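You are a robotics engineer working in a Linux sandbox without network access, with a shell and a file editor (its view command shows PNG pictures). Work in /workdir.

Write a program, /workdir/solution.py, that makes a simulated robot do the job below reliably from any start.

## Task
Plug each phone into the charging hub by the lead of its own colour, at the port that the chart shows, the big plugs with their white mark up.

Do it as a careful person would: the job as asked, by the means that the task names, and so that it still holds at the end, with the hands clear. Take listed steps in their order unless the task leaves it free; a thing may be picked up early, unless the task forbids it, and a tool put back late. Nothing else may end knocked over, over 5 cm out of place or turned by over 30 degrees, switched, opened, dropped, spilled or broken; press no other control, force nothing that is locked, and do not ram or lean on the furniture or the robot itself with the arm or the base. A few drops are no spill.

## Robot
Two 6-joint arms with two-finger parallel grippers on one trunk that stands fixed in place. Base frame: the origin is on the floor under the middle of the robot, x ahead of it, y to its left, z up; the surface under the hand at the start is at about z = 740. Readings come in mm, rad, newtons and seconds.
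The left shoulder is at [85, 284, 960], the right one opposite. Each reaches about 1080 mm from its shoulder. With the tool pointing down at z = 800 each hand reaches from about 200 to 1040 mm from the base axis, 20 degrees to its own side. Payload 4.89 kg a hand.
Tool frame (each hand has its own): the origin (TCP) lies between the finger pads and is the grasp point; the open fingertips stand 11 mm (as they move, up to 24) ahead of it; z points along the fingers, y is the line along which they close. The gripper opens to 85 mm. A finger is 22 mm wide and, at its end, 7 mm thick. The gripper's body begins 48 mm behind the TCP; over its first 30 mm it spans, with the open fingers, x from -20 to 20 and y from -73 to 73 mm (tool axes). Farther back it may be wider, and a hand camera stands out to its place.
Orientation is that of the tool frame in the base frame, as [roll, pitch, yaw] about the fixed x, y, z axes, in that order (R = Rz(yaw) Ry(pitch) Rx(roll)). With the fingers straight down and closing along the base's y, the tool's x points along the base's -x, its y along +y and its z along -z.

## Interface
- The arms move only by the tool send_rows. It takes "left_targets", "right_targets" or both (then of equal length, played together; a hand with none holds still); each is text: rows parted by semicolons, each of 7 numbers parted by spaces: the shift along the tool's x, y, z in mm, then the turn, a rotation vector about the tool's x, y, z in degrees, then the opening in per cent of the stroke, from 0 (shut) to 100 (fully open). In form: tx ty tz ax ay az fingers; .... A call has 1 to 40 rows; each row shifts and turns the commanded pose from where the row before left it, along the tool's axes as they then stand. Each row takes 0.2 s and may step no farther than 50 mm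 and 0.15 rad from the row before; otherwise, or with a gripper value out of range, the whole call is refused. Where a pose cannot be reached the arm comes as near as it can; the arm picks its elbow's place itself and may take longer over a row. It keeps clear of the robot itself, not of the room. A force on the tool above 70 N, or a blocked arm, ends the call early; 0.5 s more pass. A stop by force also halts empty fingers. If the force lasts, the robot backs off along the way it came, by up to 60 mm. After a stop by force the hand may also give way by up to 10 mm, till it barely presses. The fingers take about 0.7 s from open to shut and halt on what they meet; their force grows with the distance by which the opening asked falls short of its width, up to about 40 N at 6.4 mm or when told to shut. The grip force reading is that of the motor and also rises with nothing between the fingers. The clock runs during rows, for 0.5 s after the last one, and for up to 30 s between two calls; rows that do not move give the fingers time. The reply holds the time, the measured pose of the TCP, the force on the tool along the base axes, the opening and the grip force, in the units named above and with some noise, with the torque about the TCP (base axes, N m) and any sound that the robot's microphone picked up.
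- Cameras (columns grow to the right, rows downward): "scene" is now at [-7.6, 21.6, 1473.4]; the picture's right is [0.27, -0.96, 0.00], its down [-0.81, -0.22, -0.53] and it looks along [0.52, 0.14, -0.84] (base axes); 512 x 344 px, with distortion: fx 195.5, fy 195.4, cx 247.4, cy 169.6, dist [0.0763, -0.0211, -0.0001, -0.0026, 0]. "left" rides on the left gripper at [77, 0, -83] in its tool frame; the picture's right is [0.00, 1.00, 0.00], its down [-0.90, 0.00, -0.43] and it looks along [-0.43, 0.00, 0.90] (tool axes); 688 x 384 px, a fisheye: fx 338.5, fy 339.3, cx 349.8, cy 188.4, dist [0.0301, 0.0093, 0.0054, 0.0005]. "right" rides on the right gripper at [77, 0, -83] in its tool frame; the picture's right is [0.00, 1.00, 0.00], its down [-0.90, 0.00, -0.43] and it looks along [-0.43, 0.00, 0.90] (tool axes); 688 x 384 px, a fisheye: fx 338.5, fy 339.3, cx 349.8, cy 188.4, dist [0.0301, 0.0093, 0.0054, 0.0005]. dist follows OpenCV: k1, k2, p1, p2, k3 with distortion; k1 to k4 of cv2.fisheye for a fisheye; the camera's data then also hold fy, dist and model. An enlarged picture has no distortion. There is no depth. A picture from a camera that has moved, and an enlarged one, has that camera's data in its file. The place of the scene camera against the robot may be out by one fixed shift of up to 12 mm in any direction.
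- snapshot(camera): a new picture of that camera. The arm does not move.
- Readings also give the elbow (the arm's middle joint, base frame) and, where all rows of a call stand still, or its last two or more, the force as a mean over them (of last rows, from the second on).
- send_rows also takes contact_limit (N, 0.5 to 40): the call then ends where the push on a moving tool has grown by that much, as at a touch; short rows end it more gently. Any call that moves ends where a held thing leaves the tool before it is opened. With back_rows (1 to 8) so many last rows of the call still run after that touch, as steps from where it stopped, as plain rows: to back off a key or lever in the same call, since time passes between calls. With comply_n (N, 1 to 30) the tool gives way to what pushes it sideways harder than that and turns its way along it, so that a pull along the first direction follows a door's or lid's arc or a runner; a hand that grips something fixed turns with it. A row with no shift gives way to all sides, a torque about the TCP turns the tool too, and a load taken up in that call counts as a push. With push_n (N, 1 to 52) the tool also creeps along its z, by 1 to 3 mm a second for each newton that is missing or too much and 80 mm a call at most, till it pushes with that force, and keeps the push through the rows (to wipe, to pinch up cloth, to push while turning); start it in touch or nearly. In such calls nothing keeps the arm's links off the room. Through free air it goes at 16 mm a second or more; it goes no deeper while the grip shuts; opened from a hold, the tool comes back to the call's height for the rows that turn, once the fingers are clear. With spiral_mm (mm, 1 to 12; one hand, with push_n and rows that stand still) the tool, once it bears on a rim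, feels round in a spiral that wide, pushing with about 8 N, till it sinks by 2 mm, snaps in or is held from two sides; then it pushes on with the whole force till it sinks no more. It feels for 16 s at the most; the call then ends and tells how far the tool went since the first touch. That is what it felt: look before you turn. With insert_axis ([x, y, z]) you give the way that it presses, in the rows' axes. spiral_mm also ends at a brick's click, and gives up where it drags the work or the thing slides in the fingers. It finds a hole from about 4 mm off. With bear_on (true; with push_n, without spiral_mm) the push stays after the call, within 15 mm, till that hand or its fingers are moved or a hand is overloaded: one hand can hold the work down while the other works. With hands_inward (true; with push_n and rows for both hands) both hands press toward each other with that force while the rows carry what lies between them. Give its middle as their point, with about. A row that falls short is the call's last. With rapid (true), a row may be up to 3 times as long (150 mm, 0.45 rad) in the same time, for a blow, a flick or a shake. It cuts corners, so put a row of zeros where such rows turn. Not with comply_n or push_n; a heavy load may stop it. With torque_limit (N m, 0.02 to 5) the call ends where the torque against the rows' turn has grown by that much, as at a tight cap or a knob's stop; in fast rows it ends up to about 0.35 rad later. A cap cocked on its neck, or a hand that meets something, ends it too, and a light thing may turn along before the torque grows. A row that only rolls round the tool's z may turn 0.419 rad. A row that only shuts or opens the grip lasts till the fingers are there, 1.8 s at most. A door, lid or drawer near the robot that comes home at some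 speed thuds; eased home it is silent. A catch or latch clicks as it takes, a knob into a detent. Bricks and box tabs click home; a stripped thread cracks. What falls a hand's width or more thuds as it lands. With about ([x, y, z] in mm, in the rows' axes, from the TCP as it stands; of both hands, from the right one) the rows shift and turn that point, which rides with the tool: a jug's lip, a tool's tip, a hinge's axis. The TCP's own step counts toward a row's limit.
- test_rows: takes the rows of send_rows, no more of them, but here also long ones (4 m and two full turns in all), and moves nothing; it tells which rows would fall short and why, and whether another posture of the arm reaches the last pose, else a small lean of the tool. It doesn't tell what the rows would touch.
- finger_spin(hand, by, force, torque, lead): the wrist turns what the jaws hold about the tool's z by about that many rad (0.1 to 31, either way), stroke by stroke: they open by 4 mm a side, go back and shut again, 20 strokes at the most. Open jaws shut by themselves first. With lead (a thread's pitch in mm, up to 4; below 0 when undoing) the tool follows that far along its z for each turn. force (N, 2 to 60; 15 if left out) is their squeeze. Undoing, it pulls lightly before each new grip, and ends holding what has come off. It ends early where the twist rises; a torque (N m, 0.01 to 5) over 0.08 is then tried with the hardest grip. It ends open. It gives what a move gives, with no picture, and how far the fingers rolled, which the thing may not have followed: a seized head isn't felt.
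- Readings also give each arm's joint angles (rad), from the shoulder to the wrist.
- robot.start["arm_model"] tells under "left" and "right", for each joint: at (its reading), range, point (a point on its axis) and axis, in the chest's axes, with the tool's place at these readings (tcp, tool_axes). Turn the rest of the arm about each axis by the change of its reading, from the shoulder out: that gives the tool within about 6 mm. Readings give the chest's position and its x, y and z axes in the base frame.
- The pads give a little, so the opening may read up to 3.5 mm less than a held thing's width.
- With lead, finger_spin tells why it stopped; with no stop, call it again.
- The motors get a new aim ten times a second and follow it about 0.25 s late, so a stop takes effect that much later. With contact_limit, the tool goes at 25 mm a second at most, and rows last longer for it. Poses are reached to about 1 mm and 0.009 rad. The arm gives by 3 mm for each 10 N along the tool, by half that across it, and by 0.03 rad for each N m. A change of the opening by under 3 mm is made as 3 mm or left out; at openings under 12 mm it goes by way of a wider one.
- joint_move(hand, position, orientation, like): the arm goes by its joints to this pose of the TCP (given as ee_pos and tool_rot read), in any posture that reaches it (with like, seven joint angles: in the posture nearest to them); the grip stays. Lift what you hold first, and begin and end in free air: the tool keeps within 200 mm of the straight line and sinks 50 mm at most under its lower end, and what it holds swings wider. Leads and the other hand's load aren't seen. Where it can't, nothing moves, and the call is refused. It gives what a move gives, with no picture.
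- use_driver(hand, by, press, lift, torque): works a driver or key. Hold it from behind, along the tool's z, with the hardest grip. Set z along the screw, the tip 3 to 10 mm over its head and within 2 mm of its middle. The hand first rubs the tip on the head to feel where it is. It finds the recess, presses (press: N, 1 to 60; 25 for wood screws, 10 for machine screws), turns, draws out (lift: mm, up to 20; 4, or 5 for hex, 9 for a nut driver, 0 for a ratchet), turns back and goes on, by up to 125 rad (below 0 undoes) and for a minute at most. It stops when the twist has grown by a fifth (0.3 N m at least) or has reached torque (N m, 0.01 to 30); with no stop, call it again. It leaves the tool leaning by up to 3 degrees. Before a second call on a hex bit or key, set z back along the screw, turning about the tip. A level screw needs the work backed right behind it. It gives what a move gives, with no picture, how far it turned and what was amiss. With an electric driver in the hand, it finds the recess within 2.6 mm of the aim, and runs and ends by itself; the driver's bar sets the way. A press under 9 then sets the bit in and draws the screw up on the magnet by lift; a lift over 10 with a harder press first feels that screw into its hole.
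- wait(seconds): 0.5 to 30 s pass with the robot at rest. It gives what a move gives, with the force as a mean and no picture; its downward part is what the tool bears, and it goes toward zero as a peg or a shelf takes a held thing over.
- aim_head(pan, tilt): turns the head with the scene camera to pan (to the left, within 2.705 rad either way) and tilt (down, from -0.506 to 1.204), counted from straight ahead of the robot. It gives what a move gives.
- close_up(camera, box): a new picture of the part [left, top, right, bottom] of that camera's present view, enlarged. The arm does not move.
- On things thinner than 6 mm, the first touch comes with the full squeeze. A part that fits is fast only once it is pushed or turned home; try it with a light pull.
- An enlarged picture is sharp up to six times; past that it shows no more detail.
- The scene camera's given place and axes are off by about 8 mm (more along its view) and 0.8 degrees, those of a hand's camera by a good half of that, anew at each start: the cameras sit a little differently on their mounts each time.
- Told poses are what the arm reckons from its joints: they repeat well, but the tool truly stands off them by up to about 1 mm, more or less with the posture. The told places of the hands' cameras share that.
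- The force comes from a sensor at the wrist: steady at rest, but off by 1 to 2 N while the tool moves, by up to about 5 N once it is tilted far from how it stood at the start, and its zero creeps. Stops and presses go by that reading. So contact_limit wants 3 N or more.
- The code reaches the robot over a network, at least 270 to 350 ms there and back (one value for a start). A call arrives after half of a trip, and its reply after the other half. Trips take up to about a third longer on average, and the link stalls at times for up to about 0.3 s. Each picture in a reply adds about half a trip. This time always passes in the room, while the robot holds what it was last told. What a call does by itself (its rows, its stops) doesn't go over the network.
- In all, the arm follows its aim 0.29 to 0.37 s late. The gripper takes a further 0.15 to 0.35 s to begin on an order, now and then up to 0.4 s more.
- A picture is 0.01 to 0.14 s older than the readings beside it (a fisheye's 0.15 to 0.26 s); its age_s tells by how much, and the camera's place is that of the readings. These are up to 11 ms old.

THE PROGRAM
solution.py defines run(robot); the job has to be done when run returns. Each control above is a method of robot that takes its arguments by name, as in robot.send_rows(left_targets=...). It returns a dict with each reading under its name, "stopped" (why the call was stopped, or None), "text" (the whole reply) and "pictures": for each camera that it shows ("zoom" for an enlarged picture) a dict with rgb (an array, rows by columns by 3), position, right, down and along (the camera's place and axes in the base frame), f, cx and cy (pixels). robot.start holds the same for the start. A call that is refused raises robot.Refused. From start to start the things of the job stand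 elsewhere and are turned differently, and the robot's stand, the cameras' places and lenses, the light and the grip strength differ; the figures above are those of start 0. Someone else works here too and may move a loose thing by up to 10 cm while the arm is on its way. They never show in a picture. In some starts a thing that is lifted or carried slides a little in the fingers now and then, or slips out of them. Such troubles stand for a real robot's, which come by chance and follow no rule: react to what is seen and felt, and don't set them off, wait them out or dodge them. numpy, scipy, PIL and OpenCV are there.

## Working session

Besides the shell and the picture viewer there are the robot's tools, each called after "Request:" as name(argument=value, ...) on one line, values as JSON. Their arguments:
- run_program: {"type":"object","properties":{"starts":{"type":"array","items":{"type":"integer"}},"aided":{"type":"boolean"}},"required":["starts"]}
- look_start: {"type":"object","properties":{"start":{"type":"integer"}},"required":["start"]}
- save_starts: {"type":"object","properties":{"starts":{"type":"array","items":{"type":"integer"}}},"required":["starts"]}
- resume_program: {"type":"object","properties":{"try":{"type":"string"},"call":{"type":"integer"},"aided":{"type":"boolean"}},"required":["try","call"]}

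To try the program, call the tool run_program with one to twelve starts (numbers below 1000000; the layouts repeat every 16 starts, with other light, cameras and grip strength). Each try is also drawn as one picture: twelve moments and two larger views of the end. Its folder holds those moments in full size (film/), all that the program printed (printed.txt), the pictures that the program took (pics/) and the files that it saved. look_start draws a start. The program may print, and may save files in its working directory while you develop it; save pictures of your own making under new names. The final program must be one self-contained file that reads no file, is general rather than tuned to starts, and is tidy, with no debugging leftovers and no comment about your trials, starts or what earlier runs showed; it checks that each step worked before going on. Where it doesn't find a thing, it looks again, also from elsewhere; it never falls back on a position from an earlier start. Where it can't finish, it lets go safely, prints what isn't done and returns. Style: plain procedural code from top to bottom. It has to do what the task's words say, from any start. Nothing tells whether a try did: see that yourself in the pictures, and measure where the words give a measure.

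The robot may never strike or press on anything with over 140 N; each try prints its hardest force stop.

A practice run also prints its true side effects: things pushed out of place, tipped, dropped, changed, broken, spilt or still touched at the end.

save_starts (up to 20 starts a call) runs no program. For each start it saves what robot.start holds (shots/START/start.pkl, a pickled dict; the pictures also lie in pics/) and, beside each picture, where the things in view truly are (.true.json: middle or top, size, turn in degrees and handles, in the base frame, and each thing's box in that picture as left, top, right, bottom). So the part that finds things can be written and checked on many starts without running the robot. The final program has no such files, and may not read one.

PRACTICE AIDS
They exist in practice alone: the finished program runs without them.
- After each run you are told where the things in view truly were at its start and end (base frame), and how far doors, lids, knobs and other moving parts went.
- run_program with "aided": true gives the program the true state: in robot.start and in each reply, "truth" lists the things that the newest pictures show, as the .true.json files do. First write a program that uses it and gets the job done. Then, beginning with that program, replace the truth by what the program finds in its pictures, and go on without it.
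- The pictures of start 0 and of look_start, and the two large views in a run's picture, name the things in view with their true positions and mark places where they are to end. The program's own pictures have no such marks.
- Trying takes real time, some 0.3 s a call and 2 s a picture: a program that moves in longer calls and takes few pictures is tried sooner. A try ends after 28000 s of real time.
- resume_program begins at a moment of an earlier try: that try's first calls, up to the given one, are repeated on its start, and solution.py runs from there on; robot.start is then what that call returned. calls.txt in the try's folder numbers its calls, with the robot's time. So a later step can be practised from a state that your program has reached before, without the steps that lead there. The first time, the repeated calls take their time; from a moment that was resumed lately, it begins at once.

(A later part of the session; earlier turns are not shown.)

```bash
cd /workdir && ls && wc -l src/*.py && cat src/a_head.py src/b_see.py
```

```text
__pycache__
base.py
base2.py
build.sh
c0.npy
cal.pkl
cal0.py
col.py
dev.txt
ed.py
log.sh
m1.py
m2.py
m3.py
mont.py
mont2.py
pics
pics.py
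runs
shots
solution.py
src
src_v009
src_v013
start0
steps.py
t1.py
t10.py
t11.py
t12.py
t2.py
t3.py
t4.py
t5.py
t6.py
t7.py
t8.py
t9.py
tile.py
v
x1.py
  135 src/a_head.py
  212 src/b_see.py
  180 src/c_plug.py
  147 src/d_move.py
  110 src/e_setup.py
  232 src/f_find.py
  247 src/g_work.py
  102 src/h_plan.py
  100 src/z_dev.py
 1465 total
"""Plug each phone into the charging hub by the lead of its own colour.

The chart is read with the head camera. Each hand camera is calibrated on the
numbers on the hub. Then the leads are done one at a time. A lead is lifted by
its big plug till it hangs free of the others, and is laid out again on top of
them on the way to the hub. Each plug is measured in the fingers, pushed home
and then looked at.

Lengths are in mm and angles in degrees. A pose is a pair (point, axes), with
the axes as columns. A plug's x axis runs toward its tongue and its z axis
through the white mark. The row frame has its origin on the mat under the
hub's middle socket, x into the sockets and y to the left.
"""
from collections import Counter
from itertools import combinations, permutations, product

import cv2
import numpy as np
from scipy.ndimage import binary_fill_holes, binary_opening, label as label_parts, map_coordinates
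from scipy.optimize import least_squares, linear_sum_assignment
from scipy.spatial.distance import cdist
from scipy.spatial.transform import Rotation

HANDS = ("left", "right")
SIDE = {"left": 1, "right": -1}
UP = np.array([0.0, 0.0, 1.0])
FINGERS_DOWN = np.diag([-1.0, 1.0, -1.0])
TIP_AHEAD = 23.8          # fingertips ahead of the TCP, nearly shut
FINGER_WIDTH = 22.0
FINGER_THICKNESS = 7.0
STROKE = 85.0
REACH_MIDDLE = np.array([60.0, 420.0, 700.0])  # of the left hand's reach with the fingers down
REACH = (310.0, 885.0)    # least and most
WRIST_RANGE = 125.0
TRUNK_CLEARANCE = 270.0
PARKING = np.array([420.0, 520.0, 1060.0])
TRAVEL_HEIGHT = 85.0      # of the fingertips over the mat
CARRY_HEIGHT = 60.0
HANG_HEIGHT = 465.0       # of the TCP over the mat
LIFT_FORCE = 7.0
GRIP_BACK = {"big": 2.0, "small": 2.5}  # the pads' middle behind the plug's

ON_EDGE = 33.0            # roll from which a plug is taken by its faces
SEATED_GAP = 1.8          # at most, between a seated plug's body and the socket's face
MOST_TRIES = 16           # at one lead
MOST_CLUTTER = 20.0       # mm2 of other cords under the fingers

# Where a plug is aimed in turn, to the left of and above the socket's middle.
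AIMS = ((0, 0.4), (0, 1.4), (0, -0.9), (1.3, 0.4), (-1.3, 0.4))
SURVEY_SHIFTS = ((0, 0, 0), (-40, 120, 20), (-40, -120, 20), (40, 0, -40))

# Yaw and pitch of the tool, and the camera's distance from the hub's numbers.
CALIBRATION_VIEWS = ((0, 5, 260), (30, 20, 220), (25, 42, 200), (0, 45, 190), (-30, 25, 220), (-25, 0, 230),
                     (0, 25, 200), (15, 5, 240), (-20, 42, 220), (0, 15, 280))

# Hue from, hue to, least saturation.
COLOURS = {"red": (-25, 15, 0.45), "orange": (15, 38, 0.58), "yellow": (38, 70, 0.45),
           "blue": (195, 245, 0.42), "purple": (250, 310, 0.30)}
LABEL = {name: i + 1 for i, name in enumerate(COLOURS)}
MAT_TINT = np.array([0.70, 1.0, 0.81])
MAT_HEIGHT = 740.0

HUB_HEIGHT = 56.4
PORT_PITCH = 36.0
DIGITS_BEHIND = 17.5      # numbers on the hub's top, behind its face
DIGITS_SPAN = 143.6       # from the middle of the first number to that of the last
SOCKET_HEIGHT = 32.0
PHONE_TOP = 37.8
PHONE_HALF = (71.0, 35.0)

# Half sizes of the body, length of the tongue, half sizes of the tongue and of the socket's rim.
PLUGS = {"big": {"half": np.array([13.0, 8.5, 4.55]), "tongue": 9.0, "blade": (6.0, 2.2), "rim": (7.0, 3.15)},
         "small": {"half": np.array([12.0, 6.5, 4.05]), "tongue": 6.6, "blade": (4.15, 1.3), "rim": (5.15, 2.25)}}
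MATE = {"big": "small", "small": "big"}
EDGE_RADIUS = 2.1
SLEEVE = (9.0, 3.43, 2.6)  # length and radii of the sleeve behind the body
CORD_RADIUS = 2.0
CORD_LENGTH = 370.0
HANGING_LENGTH = 402.0    # from a held plug down to the tip of its mate
MARK_HALF = (6.05, 3.03)
OUTLINE_STEP = 0.5


# ---------------------------------------------------------------- geometry

def axes_of(yaw=0.0, pitch=0.0, roll=0.0):
    """Axes whose x is turned left by yaw and raised by pitch."""
    return Rotation.from_euler("ZYX", [yaw, -pitch, roll], degrees=True).as_matrix()


def angles_of(axes):
    yaw, pitch, roll = Rotation.from_matrix(axes).as_euler("ZYX", degrees=True)
    return yaw, -pitch, roll


def wrapped(angle):
    return (angle + 180.0) % 360.0 - 180.0


def unit(vector):
    return vector / np.linalg.norm(vector)


def chained(outer, inner):
    return outer[0] + outer[1] @ inner[0], outer[1] @ inner[1]


def inverse(pose):
    return -pose[1].T @ pose[0], pose[1].T


def level(pose):
    return pose[0], axes_of(angles_of(pose[1])[0])


def from_frame(pose, points):
    return pose[0] + np.asarray(points, float) @ pose[1].T


def to_frame(pose, points):
    return (np.asarray(points, float) - pose[0]) @ pose[1]


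def nudged(pose, change):
    """The pose shifted and turned (rotation vector, degrees) along its own axes."""
    turn = Rotation.from_rotvec(change[3:6], degrees=True).as_matrix()
    return chained(pose, (np.asarray(change[:3], float), turn))


def grid_of(half_x, half_y, step):
    """Plane coordinates of a picture that has x upward and y to the left."""
    x = -np.arange(-round(half_x / step), round(half_x / step) + 1) * step
    y = -np.arange(-round(half_y / step), round(half_y / step) + 1) * step
    return np.stack(np.broadcast_arrays(x[:, None], y[None, :], 0.0), axis=-1)


# ---------------------------------------------------------------- pictures

def camera_pose(picture):
    left, _, right = np.linalg.svd(np.array([picture[k] for k in ("right", "down", "along")]).T)
    return np.array(picture["position"], float), left @ right


def view_of(picture, mount):
    """An enlarged picture with its colours evened out and its camera's pose."""
    told = camera_pose(picture)
    rgb = picture["rgb"].astype(np.float32) / 255
    hue, saturation, value = cv2.split(cv2.cvtColor(rgb, cv2.COLOR_RGB2HSV))
    mat = (hue > 100) & (hue < 175) & (saturation > 0.12) & (value > 0.12)
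    if mat.mean() > 0.08:
        tint = np.median(rgb[mat], axis=0)
        rgb = rgb * np.clip(MAT_TINT * tint[1] / tint, 0.88, 1.12).astype(np.float32)
    return {"rgb": rgb, "labels": colour_labels(rgb), "mat": np.uint8(mat), "told": told, "pose": nudged(told, mount),
            "f": picture["f"], "centre": np.array([picture["cx"], picture["cy"]])}


def colour_labels(rgb):
    hue, saturation, value = cv2.split(cv2.cvtColor(cv2.GaussianBlur(rgb, (0, 0), 0.7), cv2.COLOR_RGB2HSV))
    hue = np.where(hue > 330, hue - 360, hue)
    labels = np.zeros(hue.shape, np.uint8)
    for name, (low, high, least) in COLOURS.items():
        mask = (hue >= low) & (hue < high) & (saturation > least) & (value * saturation > 0.09)
        labels[binary_opening(mask, np.ones((2, 2)))] = LABEL[name]
    return labels


def project(view, points):
    local = to_frame(view["pose"], points)
    return local[..., :2] / np.maximum(local[..., 2:], 1.0) * view["f"] + view["centre"]


def pixel_size(view, point):
    return np.linalg.norm(point - view["pose"][0]) / view["f"]


def flattened(view, image, plane, grid):
    """The image as it lies on a plane, and where the view covers that plane."""
    pixels = project(view, from_frame(plane, grid)).astype(np.float32)
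    size = np.array(image.shape[1::-1])
    covered = ((pixels >= 0) & (pixels <= size - 1)).all(axis=-1)
    mode = cv2.INTER_NEAREST if image.dtype == np.uint8 else cv2.INTER_LINEAR
    return cv2.remap(image, pixels[..., 0], pixels[..., 1], mode), covered


def crossing(views, points):
    """The point where the cameras' rays through these points meet, and by how much they miss it."""
    origins = [view["pose"][0] for view in views]
    across = [np.eye(3) - np.outer(unit(p - o), unit(p - o)) for o, p in zip(origins, points)]
    point = np.linalg.solve(sum(across), sum(a @ o for a, o in zip(across, origins)))
    return point, max(np.linalg.norm(a @ (point - o)) for a, o in zip(across, origins))


def best_match(image, pattern):
    """Best correlation of the pattern, and its offset (up, left) from the image's middle in pixels."""
    grain = np.indices(image.shape).sum(axis=0) % 2 * 0.02
    scores = cv2.matchTemplate(np.float32(image + grain), np.float32(pattern), cv2.TM_CCOEFF_NORMED)
    peak = np.array(np.unravel_index(np.argmax(scores), scores.shape))
    offset = (np.array(scores.shape) - 1) / 2 - peak
    for axis, line in enumerate((scores[:, peak[1]], scores[peak[0], :])):
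        if 0 < peak[axis] < len(line) - 1:
            before, top, after = line[peak[axis] - 1:peak[axis] + 2]
            offset[axis] -= 0.5 * (before - after) / min(before - 2 * top + after, -1e-9)
    return float(scores.max()), offset


def find_pattern(view, image, plane, reach, yaws, pattern, step):
    """Slide and turn a pattern over a plane. Gives the best score and the pattern's pose."""
    grid = grid_of(*((np.array(pattern.shape) - 1) / 2 * step + reach), step)
    best = -1.0, plane
    for yaw in yaws:
        turned = nudged(plane, [0, 0, 0, 0, 0, yaw])
        score, offset = best_match(flattened(view, image, turned, grid)[0], pattern)
        if score > best[0]:
            best = score, (from_frame(turned, [*(offset * step), 0]), turned[1])
    return best


# ---------------------------------------------------------------- hub, phones and chart

def find_digits(view, plane, reach, yaws):
    """Pose of the row of five white numbers on the hub's black top, or None."""
    x, y, _ = np.moveaxis(grid_of(18, 92, 2.0), -1, 0)
    pattern = (abs(x) < 12) & (abs((y + PORT_PITCH / 2) % PORT_PITCH - PORT_PITCH / 2) < 8) & (abs(y) < 85)
    white = view["rgb"].min(axis=2)
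    blur = 2.5 / pixel_size(view, plane[0])
    pattern = cv2.GaussianBlur(pattern.astype(np.float32), (0, 0), 1.2)
    score, pose = find_pattern(view, cv2.GaussianBlur(white, (0, 0), blur), plane, np.array(reach), yaws, pattern, 2.0)
    return pose if score > 0.62 else None


def glyph_of(mask):
    box = mask[rows.min():rows.max() + 1, columns.min():columns.max() + 1].astype(np.float32)
    glyph = cv2.GaussianBlur(cv2.resize(box, (20, 28), interpolation=cv2.INTER_AREA), (0, 0), 1.0).ravel()
    return unit(glyph - glyph.mean())


def hub_digits(view, plane):
    """Middle, foot and shape of each number on the hub, from left to right; None unless all five show."""
    grid = grid_of(17, 92, 0.2)
    white, covered = flattened(view, view["rgb"].min(axis=2), plane, grid)
    bright = white > np.percentile(white[covered], [30, 95]).mean()
    _, parts, stats, _ = cv2.connectedComponentsWithStats(bright.astype(np.uint8))
    inside = cv2.erode(covered.astype(np.uint8), np.ones((5, 5)), borderValue=0) > 0
    digits = []
    for part in np.argsort(stats[:, 0]):
        mask = parts == part
        if part and 100 < stats[part, 4] * 0.04 < 400 and inside[mask].all():
            middle = grid[mask].mean(axis=0)
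            foot = [grid[mask][:, 0].min(), middle[1], 0]
            digits.append((from_frame(plane, middle), from_frame(plane, foot), glyph_of(mask)))
    return digits if len(digits) == 5 else None


def fit_mount(views, sightings):
    """The camera's error on its mount that makes all views agree on where the five numbers are."""
    pixels = [project(view, points) for view, points in zip(views, sightings)]

    def misfit(x):
        points = x[6:].reshape(5, 3)
        errors = [x[:3] / 50, x[3:6] / 5, [3 * (np.linalg.norm(points[0] - points[4]) - DIGITS_SPAN)]]
        for view, seen in zip(views, pixels):
            moved = dict(view, pose=nudged(view["told"], x[:6]))
            errors.append((project(moved, points) - seen).ravel() * pixel_size(view, points[2]))
        return np.concatenate(errors)

    fit = least_squares(misfit, np.r_[np.zeros(6), np.mean(sightings, axis=0).ravel()], method="lm")
    return fit.x[:6], fit.x[6:].reshape(5, 3), float(np.sqrt(np.mean(fit.fun ** 2)))


def find_phone(view, colour, row):
    """Pose of the socket in the near end of the phone with a rim of this colour, or None."""
    mask = (view["labels"] == LABEL[colour]).astype(np.float32)
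    plane = nudged(row, [PHONE_HALF[0], 0, PHONE_TOP, 0, 0, 0])
    stages = (2.0, 2.0, (70, 430), range(-12, 13, 6)), (0.5, 1.0, (6, 6), np.arange(-4, 4.1, 0.5))
    for step, blur, reach, yaws in stages:
        x, y, _ = np.moveaxis(abs(grid_of(PHONE_HALF[0] + 6, PHONE_HALF[1] + 6, step)), -1, 0)
        depth = np.hypot(np.maximum(x - PHONE_HALF[0] + 11, 0), np.maximum(y - PHONE_HALF[1] + 11, 0)) - 11
        pattern = np.exp(-0.5 * ((depth + 1.5) / (1 + blur)) ** 2)
        sigma = blur / pixel_size(view, plane[0])
        score, plane = find_pattern(view, cv2.GaussianBlur(mask, (0, 0), sigma), plane, np.array(reach), yaws, pattern, step)
    if score < 0.55:
        return None
    return nudged(plane, [-PHONE_HALF[0], 0, SOCKET_HEIGHT - PHONE_TOP, 0, 0, 0])


def find_rim(view, socket, kind, reach):
    """Where the light rim of an empty socket appears on the socket's face, or None."""
    half_y, half_z = PLUGS[kind]["rim"]
    z, y, _ = np.moveaxis(abs(grid_of(half_z + 1.5, half_y + 1.5, 0.1)), -1, 0)
    pattern = np.exp(-0.5 * (np.maximum(y - half_y, z - half_z) / 0.4) ** 2)
    face = socket[0], socket[1][:, [2, 1, 0]] * [1, 1, -1]
    white = view["rgb"].min(axis=2)
    size = 2 * int(1.2 / pixel_size(view, socket[0])) + 1
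    lines = cv2.morphologyEx(white, cv2.MORPH_TOPHAT, np.ones((size, size)))
    score, pose = find_pattern(view, lines, face, np.array([reach, reach]), [0], pattern, 0.1)
    return pose[0] if score > 0.5 else None


def chart_line(view, colour):
    """The two ends of the chart's straight line of this colour, or None."""
    count, parts = cv2.connectedComponents((view["labels"] == LABEL[colour]).astype(np.uint8))
    white = view["rgb"].min(axis=2)
    best = None
    for part in range(1, count):
        points = np.argwhere(parts == part)[:, ::-1]
        middle = points.mean(axis=0)
        _, spread, directions = np.linalg.svd(points - middle, full_matrices=False)
        if len(points) < 60 or spread[0] < 8 * spread[1]:
            continue
        along = (points - middle) @ directions[0]
        ends = middle + np.outer([along.min(), along.max()], directions[0])
        beside = middle + np.outer([-0.1, 0.1], directions[1]) * np.ptp(along)
        on_paper = map_coordinates(white, beside.T[::-1], order=1).min() > 0.75 * np.percentile(white, 90)
        if on_paper and (best is None or np.ptp(along) > np.linalg.norm(best[1] - best[0])):
            best = ends
    return best


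def read_chart(view, glyphs):
    """For each colour, which of the hub's numbers ends its line of the chart; None if unsure."""
    lines = [chart_line(view, colour) for colour in COLOURS]
    if any(line is None for line in lines):
        return None
    up = np.sign(view["pose"][1][2, 1])
    lines = np.array([line[np.argsort(-up * line[:, 0])] for line in lines])
    column = np.linalg.svd(lines[:, 1] - lines[:, 1].mean(axis=0))[2][0]
    column *= -up * np.sign(column[1])
    grey = view["rgb"].mean(axis=2)
    likeness = []
    for start, end in lines:
        right, down = (end - start) / 300, column * np.linalg.norm(end - start) / 300
        strip = cv2.warpAffine(grey, np.c_[right, down, end - 55 * down], (400, 110),
                               flags=cv2.INTER_CUBIC | cv2.WARP_INVERSE_MAP, borderMode=cv2.BORDER_REPLICATE)
        ink = strip < np.percentile(strip[:, 20:250], [4, 80]).mean()
        _, parts, stats, _ = cv2.connectedComponentsWithStats(ink.astype(np.uint8))
        letters = [i for i, (left, top, width, height, area) in enumerate(stats)
                   if area > 350 and width > 22 and 40 < height < 85 and 0 < top < 110 - height and left + width < 400]
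        if len(letters) < 3:
            return None
        likeness.append(np.array(glyphs) @ glyph_of(parts == max(letters, key=lambda i: stats[i, 0])))
    likeness = np.array(likeness)
    rows, ports = linear_sum_assignment(-likeness)
    if (likeness.argmax(axis=1) != ports).any() or likeness[rows, ports].min() < 0.6:
        return None
    return dict(zip(COLOURS, ports))
```

```bash
cd /workdir && cat src/c_plug.py src/d_move.py
```

```text
# ---------------------------------------------------------------- plugs

def spot_plugs(labels, colour, plane, grid, most):
    """Likely plugs of a colour in a flattened label picture, as (score, pose), the best first."""
    step = grid[0, 0, 0] - grid[1, 0, 0]
    own = labels == LABEL[colour]
    holes, _ = label_parts(binary_fill_holes(own) & ~own)
    own |= (holes > 0) & (np.bincount(holes.ravel())[holes] * step ** 2 < 130)
    evidence = np.float32(np.where(own, 1, np.where(labels > 0, 0, -1)))
    around = grid_of(32, 32, step)
    yaws = np.arange(-180, 180, 10)
    scores = []
    for yaw in yaws:
        x, y, _ = np.moveaxis(around @ axes_of(yaw), -1, 0)
        y = abs(y)
        body = (abs(x) < 11.5) * np.clip(7.5 - y, 0, 3)
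        cord = (x < -11.5) & (x > -28) & (y < 2)
        empty = (x > 15) & (x < 22) & (y < 7) | (x > -28) & (x < 15) & (y > np.where(x < -15, 5.5, 10.5)) & (y < 13)
        pattern = 0.55 * body / body.sum() + 0.15 * cord / cord.sum() - 0.3 * empty / empty.sum()
        scores.append(cv2.filter2D(evidence, -1, np.float32(pattern), borderType=cv2.BORDER_REPLICATE))
    best, turn = np.max(scores, axis=0), np.argmax(scores, axis=0)
    found = []
    while len(found) < most and best.max() > 0.55:
        peak = np.unravel_index(np.argmax(best), best.shape)
        pose = grid[peak], axes_of(yaws[turn[peak]])
        found.append((float(best[peak]), chained(plane, pose)))
        best[(abs(to_frame(pose, grid) + [5, 0, 0]) < [25, 10, 1]).all(axis=-1)] = 0
    return found


def box_corners(low, high):
    return np.array(list(product(*zip(low, high))), float)


def plug_pieces(kind):
    """Points on the convex pieces of a plug: body, sleeve, start of the cord, white mark and tongue."""
    half = PLUGS[kind]["half"]
    a, b = np.radians(np.mgrid[0:91:22.5, 0:91:22.5]).reshape(2, -1)
    corner = half - EDGE_RADIUS + EDGE_RADIUS * np.c_[np.cos(a) * np.cos(b), np.cos(a) * np.sin(b), np.sin(a)]
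    body = (corner[:, None] * box_corners([-1] * 3, [1] * 3)).reshape(-1, 3)
    turn = np.radians(np.arange(0, 360, 15))
    rings = [np.c_[np.full(len(turn), -half[0] - behind), radius * np.cos(turn), radius * np.sin(turn)]
             for behind, radius in ((0, SLEEVE[1]), (SLEEVE[0], SLEEVE[2]), (0, CORD_RADIUS), (30, CORD_RADIUS))]
    mark = box_corners([-MARK_HALF[0], -MARK_HALF[1], half[2]], [*MARK_HALF, half[2] + 0.05])
    blade = np.array(PLUGS[kind]["blade"])
    tongue = box_corners([half[0], *-blade], [half[0] + PLUGS[kind]["tongue"], *blade])
    return body, np.vstack(rings[:2]), np.vstack(rings[2:]), mark, tongue


def outside(view, piece, pixels):
    """How far (mm) each pixel lies outside the outline of a convex piece."""
    corners = project(view, piece)
    hull = corners[cv2.convexHull(np.float32(corners), returnPoints=False)[:, 0]]
    edges = np.roll(hull, -1, axis=0) - hull
    normals = edges[:, ::-1] * [1, -1] / np.maximum(np.linalg.norm(edges, axis=1, keepdims=True), 1e-9)
    beyond = (pixels @ normals.T - (hull @ normals.T).max(axis=0)).max(axis=1)
    return beyond * pixel_size(view, piece.mean(axis=0))


def outline_near(view, colour, point, hidden=()):
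    """Pixels on the edge of a colour round a point, but not where another lead or a hiding piece makes that edge."""
    own = np.uint8(view["labels"] == LABEL[colour])
    size = pixel_size(view, point)
    others = np.uint8((view["labels"] > 0) & (own == 0))
    others = cv2.morphologyEx(others, cv2.MORPH_OPEN, np.ones((2 * int(0.6 / size) + 1,) * 2))
    free = cv2.distanceTransform(1 - others, cv2.DIST_L2, 3) * size > 1.0
    free[[0, -1]] = free[:, [0, -1]] = False
    lines = [line[::max(1, round(OUTLINE_STEP / size)), 0] for line in cv2.findContours(own, cv2.RETR_LIST, cv2.CHAIN_APPROX_NONE)[0]
             if len(line) * size > 12]
    pixels = np.vstack([np.zeros((0, 2), int)] + lines)
    keep = free[pixels[:, 1], pixels[:, 0]] & (np.linalg.norm(pixels - project(view, point), axis=1) * size < 27)
    for piece in hidden:
        keep &= outside(view, piece, pixels) > 0.7
    return sharpened(view, own, pixels[keep], max(3.5, 0.5 / size))


def sharpened(view, mask, pixels, reach):
    """Pixels on the edge of a mask, moved across it to where the colour changes most."""
    smooth = cv2.GaussianBlur(np.float32(mask), (0, 0), 2.5)
    normals = np.stack([slope[pixels[:, 1], pixels[:, 0]] for slope in np.gradient(smooth)[::-1]], axis=1)
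    normals /= np.linalg.norm(normals, axis=1, keepdims=True) + 1e-9
    steps = np.linspace(-reach, reach, 15)
    x, y = np.moveaxis(pixels[:, None] + steps[:, None] * normals[:, None], -1, 0)
    colours = np.stack([map_coordinates(channel, [y, x], order=1) for channel in np.moveaxis(view["rgb"], -1, 0)], axis=-1)
    change = (np.diff(colours, axis=1) ** 2).sum(axis=-1) ** 2 + 1e-12
    return pixels + (change @ (steps[1:] + steps[:-1]) / 2 / change.sum(axis=1))[:, None] * normals


def outline_errors(view, pixels, kind, pieces, pose):
    """How far (mm) the pixels lie outside the coloured part of a plug in this pose."""
    body, sleeve, cord, mark, tongue = (from_frame(pose, piece) for piece in pieces)
    errors = np.min([outside(view, piece, pixels) for piece in (body, sleeve, cord)], axis=0)
    if kind == "big":
        errors = np.maximum(errors, -outside(view, mark, pixels))
    if to_frame(pose, view["pose"][0])[0] > PLUGS[kind]["half"][0]:
        errors = np.maximum(errors, -outside(view, tongue, pixels))
    return errors


def fit_plug(views, outlines, kind, guess, doubt):
    """The plug's pose that fits the outlines best, and how much of them (mm) it explains.

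    The doubt tells how far the pose may be from the guess. Each view may be out by a little shift of its own.
    """
    pieces = plug_pieces(kind)
    sizes = [pixel_size(view, guess[0]) for view in views]
    doubt = np.r_[doubt, 0.08, [0.3] * 2 * len(views)]

    def errors(x):
        pose = nudged(guess, x)
        shifts = x[7:].reshape(-1, 2) * (len(views) > 1)
        return np.concatenate([outline_errors(view, pixels + shift / size, kind, pieces, pose)
                               for view, pixels, shift, size in zip(views, outlines, shifts, sizes)]) - x[6]

    def misfit(x, scale):
        error = errors(x)
        return np.r_[np.sign(error) * np.sqrt(np.log1p((error / scale) ** 2)), 2.5 * x / doubt]

    x = np.zeros(len(doubt))
    for scale in (1.5, 0.5, 0.2):
        x = least_squares(misfit, x, args=(scale,), x_scale=np.minimum(doubt, 5), max_nfev=15, ftol=1e-3).x
    return nudged(guess, x), OUTLINE_STEP * float(np.exp(-0.5 * (errors(x) / 0.15) ** 2).sum())


def mark_shows(view, pose):
    """Whether the white mark is seen where a big plug in this pose has it."""
    top = nudged(pose, [0, 0, PLUGS["big"]["half"][2], 0, 0, 0])
    rgb, _ = flattened(view, view["rgb"], top, grid_of(5, 2, 0.5))
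    return (rgb.min(axis=2) > 0.75 * rgb.max(axis=2)).mean() > 0.3 and to_frame(top, view["pose"][0])[2] > 0


def measure_plug(views, colour, kinds, near):
    """Kind and pose of the plug of this colour near a point, from two or more views; None if there is none."""
    plane, grid = (near, np.eye(3)), grid_of(45, 45, 1.0)
    spots = [spot_plugs(flattened(view, view["labels"], plane, grid)[0], colour, plane, grid, 2) for view in views]
    if not all(spots):
        return None
    poses = [min((pose for _, pose in found), key=lambda pose: np.linalg.norm(pose[0] - near)) for found in spots]
    middle, _ = crossing(views, [pose[0] for pose in poses])
    outlines = [outline_near(view, colour, middle) for view in views]
    if min(map(len, outlines)) < 60:
        return None
    fits = [(*fit_plug(views, outlines, kind, (middle, poses[0][1] @ axes_of(roll=roll)), [20] * 3 + [90] * 3), kind)
            for kind in kinds for roll in (0, 60, -60)]
    pose, explained, kind = max(fits, key=lambda fit: fit[1])
    if explained < 30 * len(views):
        return None
    upright = pose[1][2, 2] > 0 if kind == "small" else any(mark_shows(view, pose) for view in views)
    return kind, pose if upright else nudged(pose, [0, 0, 0, 180, 0, 0])


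def measure_held(view, colour, kind, tool, width, expected):
    """Pose of the plug between the pads, from the hand's own camera; None if it is not seen there."""
    fingers = [from_frame(tool, box_corners([-FINGER_WIDTH / 2, side * width / 2, -15],
                                            [FINGER_WIDTH / 2, side * (width / 2 + 15), TIP_AHEAD])) for side in (-1, 1)]
    outline = outline_near(view, colour, expected[0], fingers)
    if len(outline) < 40:
        return None
    fits = [fit_plug([view], [outline], kind, nudged(expected, [shift, 0, 0, 0, 0, 0]), [1.2, 1.2, 0.9, 1.0, 3.0, 1.5])
            for shift in (0, -3, 3)]
    pose, explained = max(fits, key=lambda fit: fit[1] * (1.1 if fit is fits[0] else 1))
    return pose if explained > 22 else None

# ---------------------------------------------------------------- cords

def follow_cord(points, area, plug_pose, length):
    """Poses on a cord, every 4 mm from its plug's sleeve on and with x toward the plug, and whether it shows there.

    The points are where the cord's colour shows; each stands for this area.
    """
    pose, strand = nudged(level(plug_pose), [-21, 0, 0, 0, 0, 0]), []
    for _ in range(21, length, 4):
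        ahead = to_frame(pose, points)
        ahead = ahead[(abs(ahead[:, :2] + [4, 0]) < [2, 5]).all(axis=1)]
        shows = len(ahead) * area > 5
        aside = ahead[:, 1].mean() if shows else 0.0
        pose = nudged(pose, [-4, aside, 0, 0, 0, -5 * aside])
        strand.append((pose, shows))
    return strand

# ---------------------------------------------------------------- moving and looking

class Stuck(Exception):
    """The job cannot go on."""


def tool_pose(readings, hand):
    return np.array(readings[hand + "_ee_pos"], float), Rotation.from_euler("xyz", readings[hand + "_tool_rot"]).as_matrix()


def between(start, end, share):
    turn = Rotation.from_matrix(start[1].T @ end[1]).as_rotvec(degrees=True)
    return nudged(start, share * np.r_[to_frame(start, end[0]), turn])


def tool_at(hold, depth):
    """The tool's pose with the fingertips this far below a point of a lead."""
    return chained(hold, (UP * (TIP_AHEAD - depth), FINGERS_DOWN))


def rows_text(path, opening):
    rows = [[*to_frame(a, b[0]), *Rotation.from_matrix(a[1].T @ b[1]).as_rotvec(degrees=True), opening]
            for a, b in zip(path, path[1:])]
    return ";".join(" ".join(f"{number:.4f}" for number in row) for row in rows)


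def keep_reply(job, reply):
    job["readings"] = reply
    for line in reply["text"].splitlines():
        if line.startswith("heard:"):
            job["heard"] |= {sound for sound in ("snap", "pop") if sound in line}


def move(job, hand, goals, opening=None, step=40.0, rest=2, **limits):
    """Take the TCP through the goals on straight lines. Gives the reason if it was stopped."""
    if opening is not None:
        job["opening"][hand] = 100 * opening / STROKE
    path = [job["aim"][hand]]
    for goal in goals:
        start = path[-1]
        turn = Rotation.from_matrix(start[1].T @ goal[1]).magnitude()
        count = int(max(np.linalg.norm(goal[0] - start[0]) / step, turn / 0.12)) + 1
        path += [between(start, goal, (i + 1) / count) for i in range(count)]
    path += [path[-1]] * rest
    for first in range(0, len(path) - 1, 40):
        part = path[first:first + 41]
        keep_reply(job, job["robot"].send_rows(**{hand + "_targets": rows_text(part, job["opening"][hand])}, **limits))
        reached = tool_pose(job["readings"], hand)
        if job["readings"]["stopped"]:
            line = [between(a, b, share) for a, b in zip(part, part[1:]) for share in np.linspace(0, 1, 41)]
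            job["aim"][hand] = min(line, key=lambda pose: np.linalg.norm(pose[0] - reached[0]) + 30 * np.linalg.norm(pose[1] - reached[1]))
            return job["readings"]["stopped"]
        job["aim"][hand] = part[-1]
    if np.linalg.norm(job["readings"][hand + "_ft_force"]) < 4:
        job["aim"][hand] = between(path[-1], reached, 0.3)
    return None


def glide(job, hand, point, yaw):
    """Take the hand to a point and heading so smoothly that what hangs from it hardly swings."""
    start = job["aim"][hand]
    start_yaw = angles_of(start[1] @ FINGERS_DOWN)[0]
    count = int(max(np.linalg.norm(point - start[0]) / 15, abs(yaw - start_yaw) / 4, 18))
    shares = (1 - np.cos(np.linspace(0, np.pi, count + 1)[1:])) / 2
    move(job, hand, [(start[0] + share * (point - start[0]), axes_of(start_yaw + share * (yaw - start_yaw)) @ FINGERS_DOWN)
                     for share in shares])


def raised(pose, height):
    return np.array([*pose[0][:2], max(pose[0][2], height)]), pose[1]


def travel(job, hand, goal, opening=None):
    """Take the empty hand to a pose, well above everything on the table."""
    if job["working"] not in (None, hand):
        park(job, job["working"])
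    job["working"] = hand
    height = job["row"][0][2] + TRAVEL_HEIGHT + TIP_AHEAD
    start = job["aim"][hand]
    if start[0][2] < height - 5 and np.linalg.norm((goal[0] - start[0])[:2]) > 10:
        move(job, hand, [raised(start, height)], rest=0)
    stop = move(job, hand, [raised(goal, height), goal], opening)
    miss = np.linalg.norm(tool_pose(job["readings"], hand)[0] - goal[0])
    if stop or miss > 8:
        job["aim"][hand] = tool_pose(job["readings"], hand)
    return not stop and miss <= 8


def park(job, hand):
    travel(job, hand, (PARKING * [1, SIDE[hand], 1], FINGERS_DOWN), STROKE)
    job["working"] = None


def strain(hand, point):
    """How near the arm comes to the ends of its reach with the hand at a point; above 1 is out of reach."""
    radius = np.linalg.norm(point - REACH_MIDDLE * [1, SIDE[hand], 1])
    return max(REACH[0] / radius, radius / REACH[1], TRUNK_CLEARANCE / max(point[0], 1))


def in_reach(*points):
    return any(all(strain(hand, point) < 1 for point in points) for hand in HANDS)


def best_hand(job, *poses):
    """The hand that is best placed to hold a plug in these poses, one after the other."""
    hands = sorted(HANDS, key=lambda hand: sorted((strain(hand, pose[0]) for pose in poses), reverse=True))
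    for hand in hands:
        path = [job["aim"][hand], (poses[0][0] + 150 * UP, FINGERS_DOWN), *(tool_at(level(pose), 0) for pose in poses)]
        if "fall short" not in job["robot"].test_rows(**{hand + "_targets": rows_text(path, 100)})["text"]:
            return hand
    return hands[0]


def put_camera(job, hand, point, yaw=0.0, pitch=0.0):
    """Bring the hand's camera to a point, with the fingers open and leaning forward by pitch."""
    axes = job["row"][1] @ axes_of(yaw, pitch) @ FINGERS_DOWN
    return travel(job, hand, (point - axes @ job["camera"][hand][0], axes), STROKE)


def enlarge(job, camera, box):
    reply = job["robot"].close_up(camera=camera, box=[int(edge) for edge in box])
    return view_of(reply["pictures"]["zoom"], job["mount"][camera])


def look(job, hand, point, half):
    """An enlarged view from the hand's camera of what lies within half of a point."""
    lens = job["robot"].start["pictures"][hand]
    ray = to_frame(nudged(chained(tool_pose(job["readings"], hand), job["camera"][hand]), job["mount"][hand]), point)
    angle = np.arccos(unit(ray)[2])
    middle = lens["f"] * angle * (1 + lens["dist"][0] * angle ** 2) * unit(ray[:2]) + [lens["cx"], lens["cy"]]
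    size = np.array(lens["rgb"].shape[1::-1])
    reach = min(lens["f"] * np.arctan(half / np.linalg.norm(ray)), size.min() / 2)
    middle = np.clip(middle, reach, size - reach)
    return enlarge(job, hand, [*(middle - reach), *(middle + reach)])


def new_job(robot):
    start = robot.start
    return {"robot": robot, "readings": start, "heard": set(), "working": None,
            "row": (np.array([600.0, 0.0, MAT_HEIGHT]), np.eye(3)),
            "aim": {hand: tool_pose(start, hand) for hand in HANDS},
            "opening": dict.fromkeys(HANDS, 100.0),
            "camera": {hand: chained(inverse(tool_pose(start, hand)), camera_pose(start["pictures"][hand])) for hand in HANDS},
            "mount": {camera: np.zeros(6) for camera in ("scene", *HANDS)},
            "sockets": {}, "measured": {}, "seated": {}, "unchecked": set(), "loose": {}, "pushed": set(),
            "tries": Counter(), "faults": Counter(), "rolls": Counter(), "refused": [], "missed": [], "searches": 0}
```

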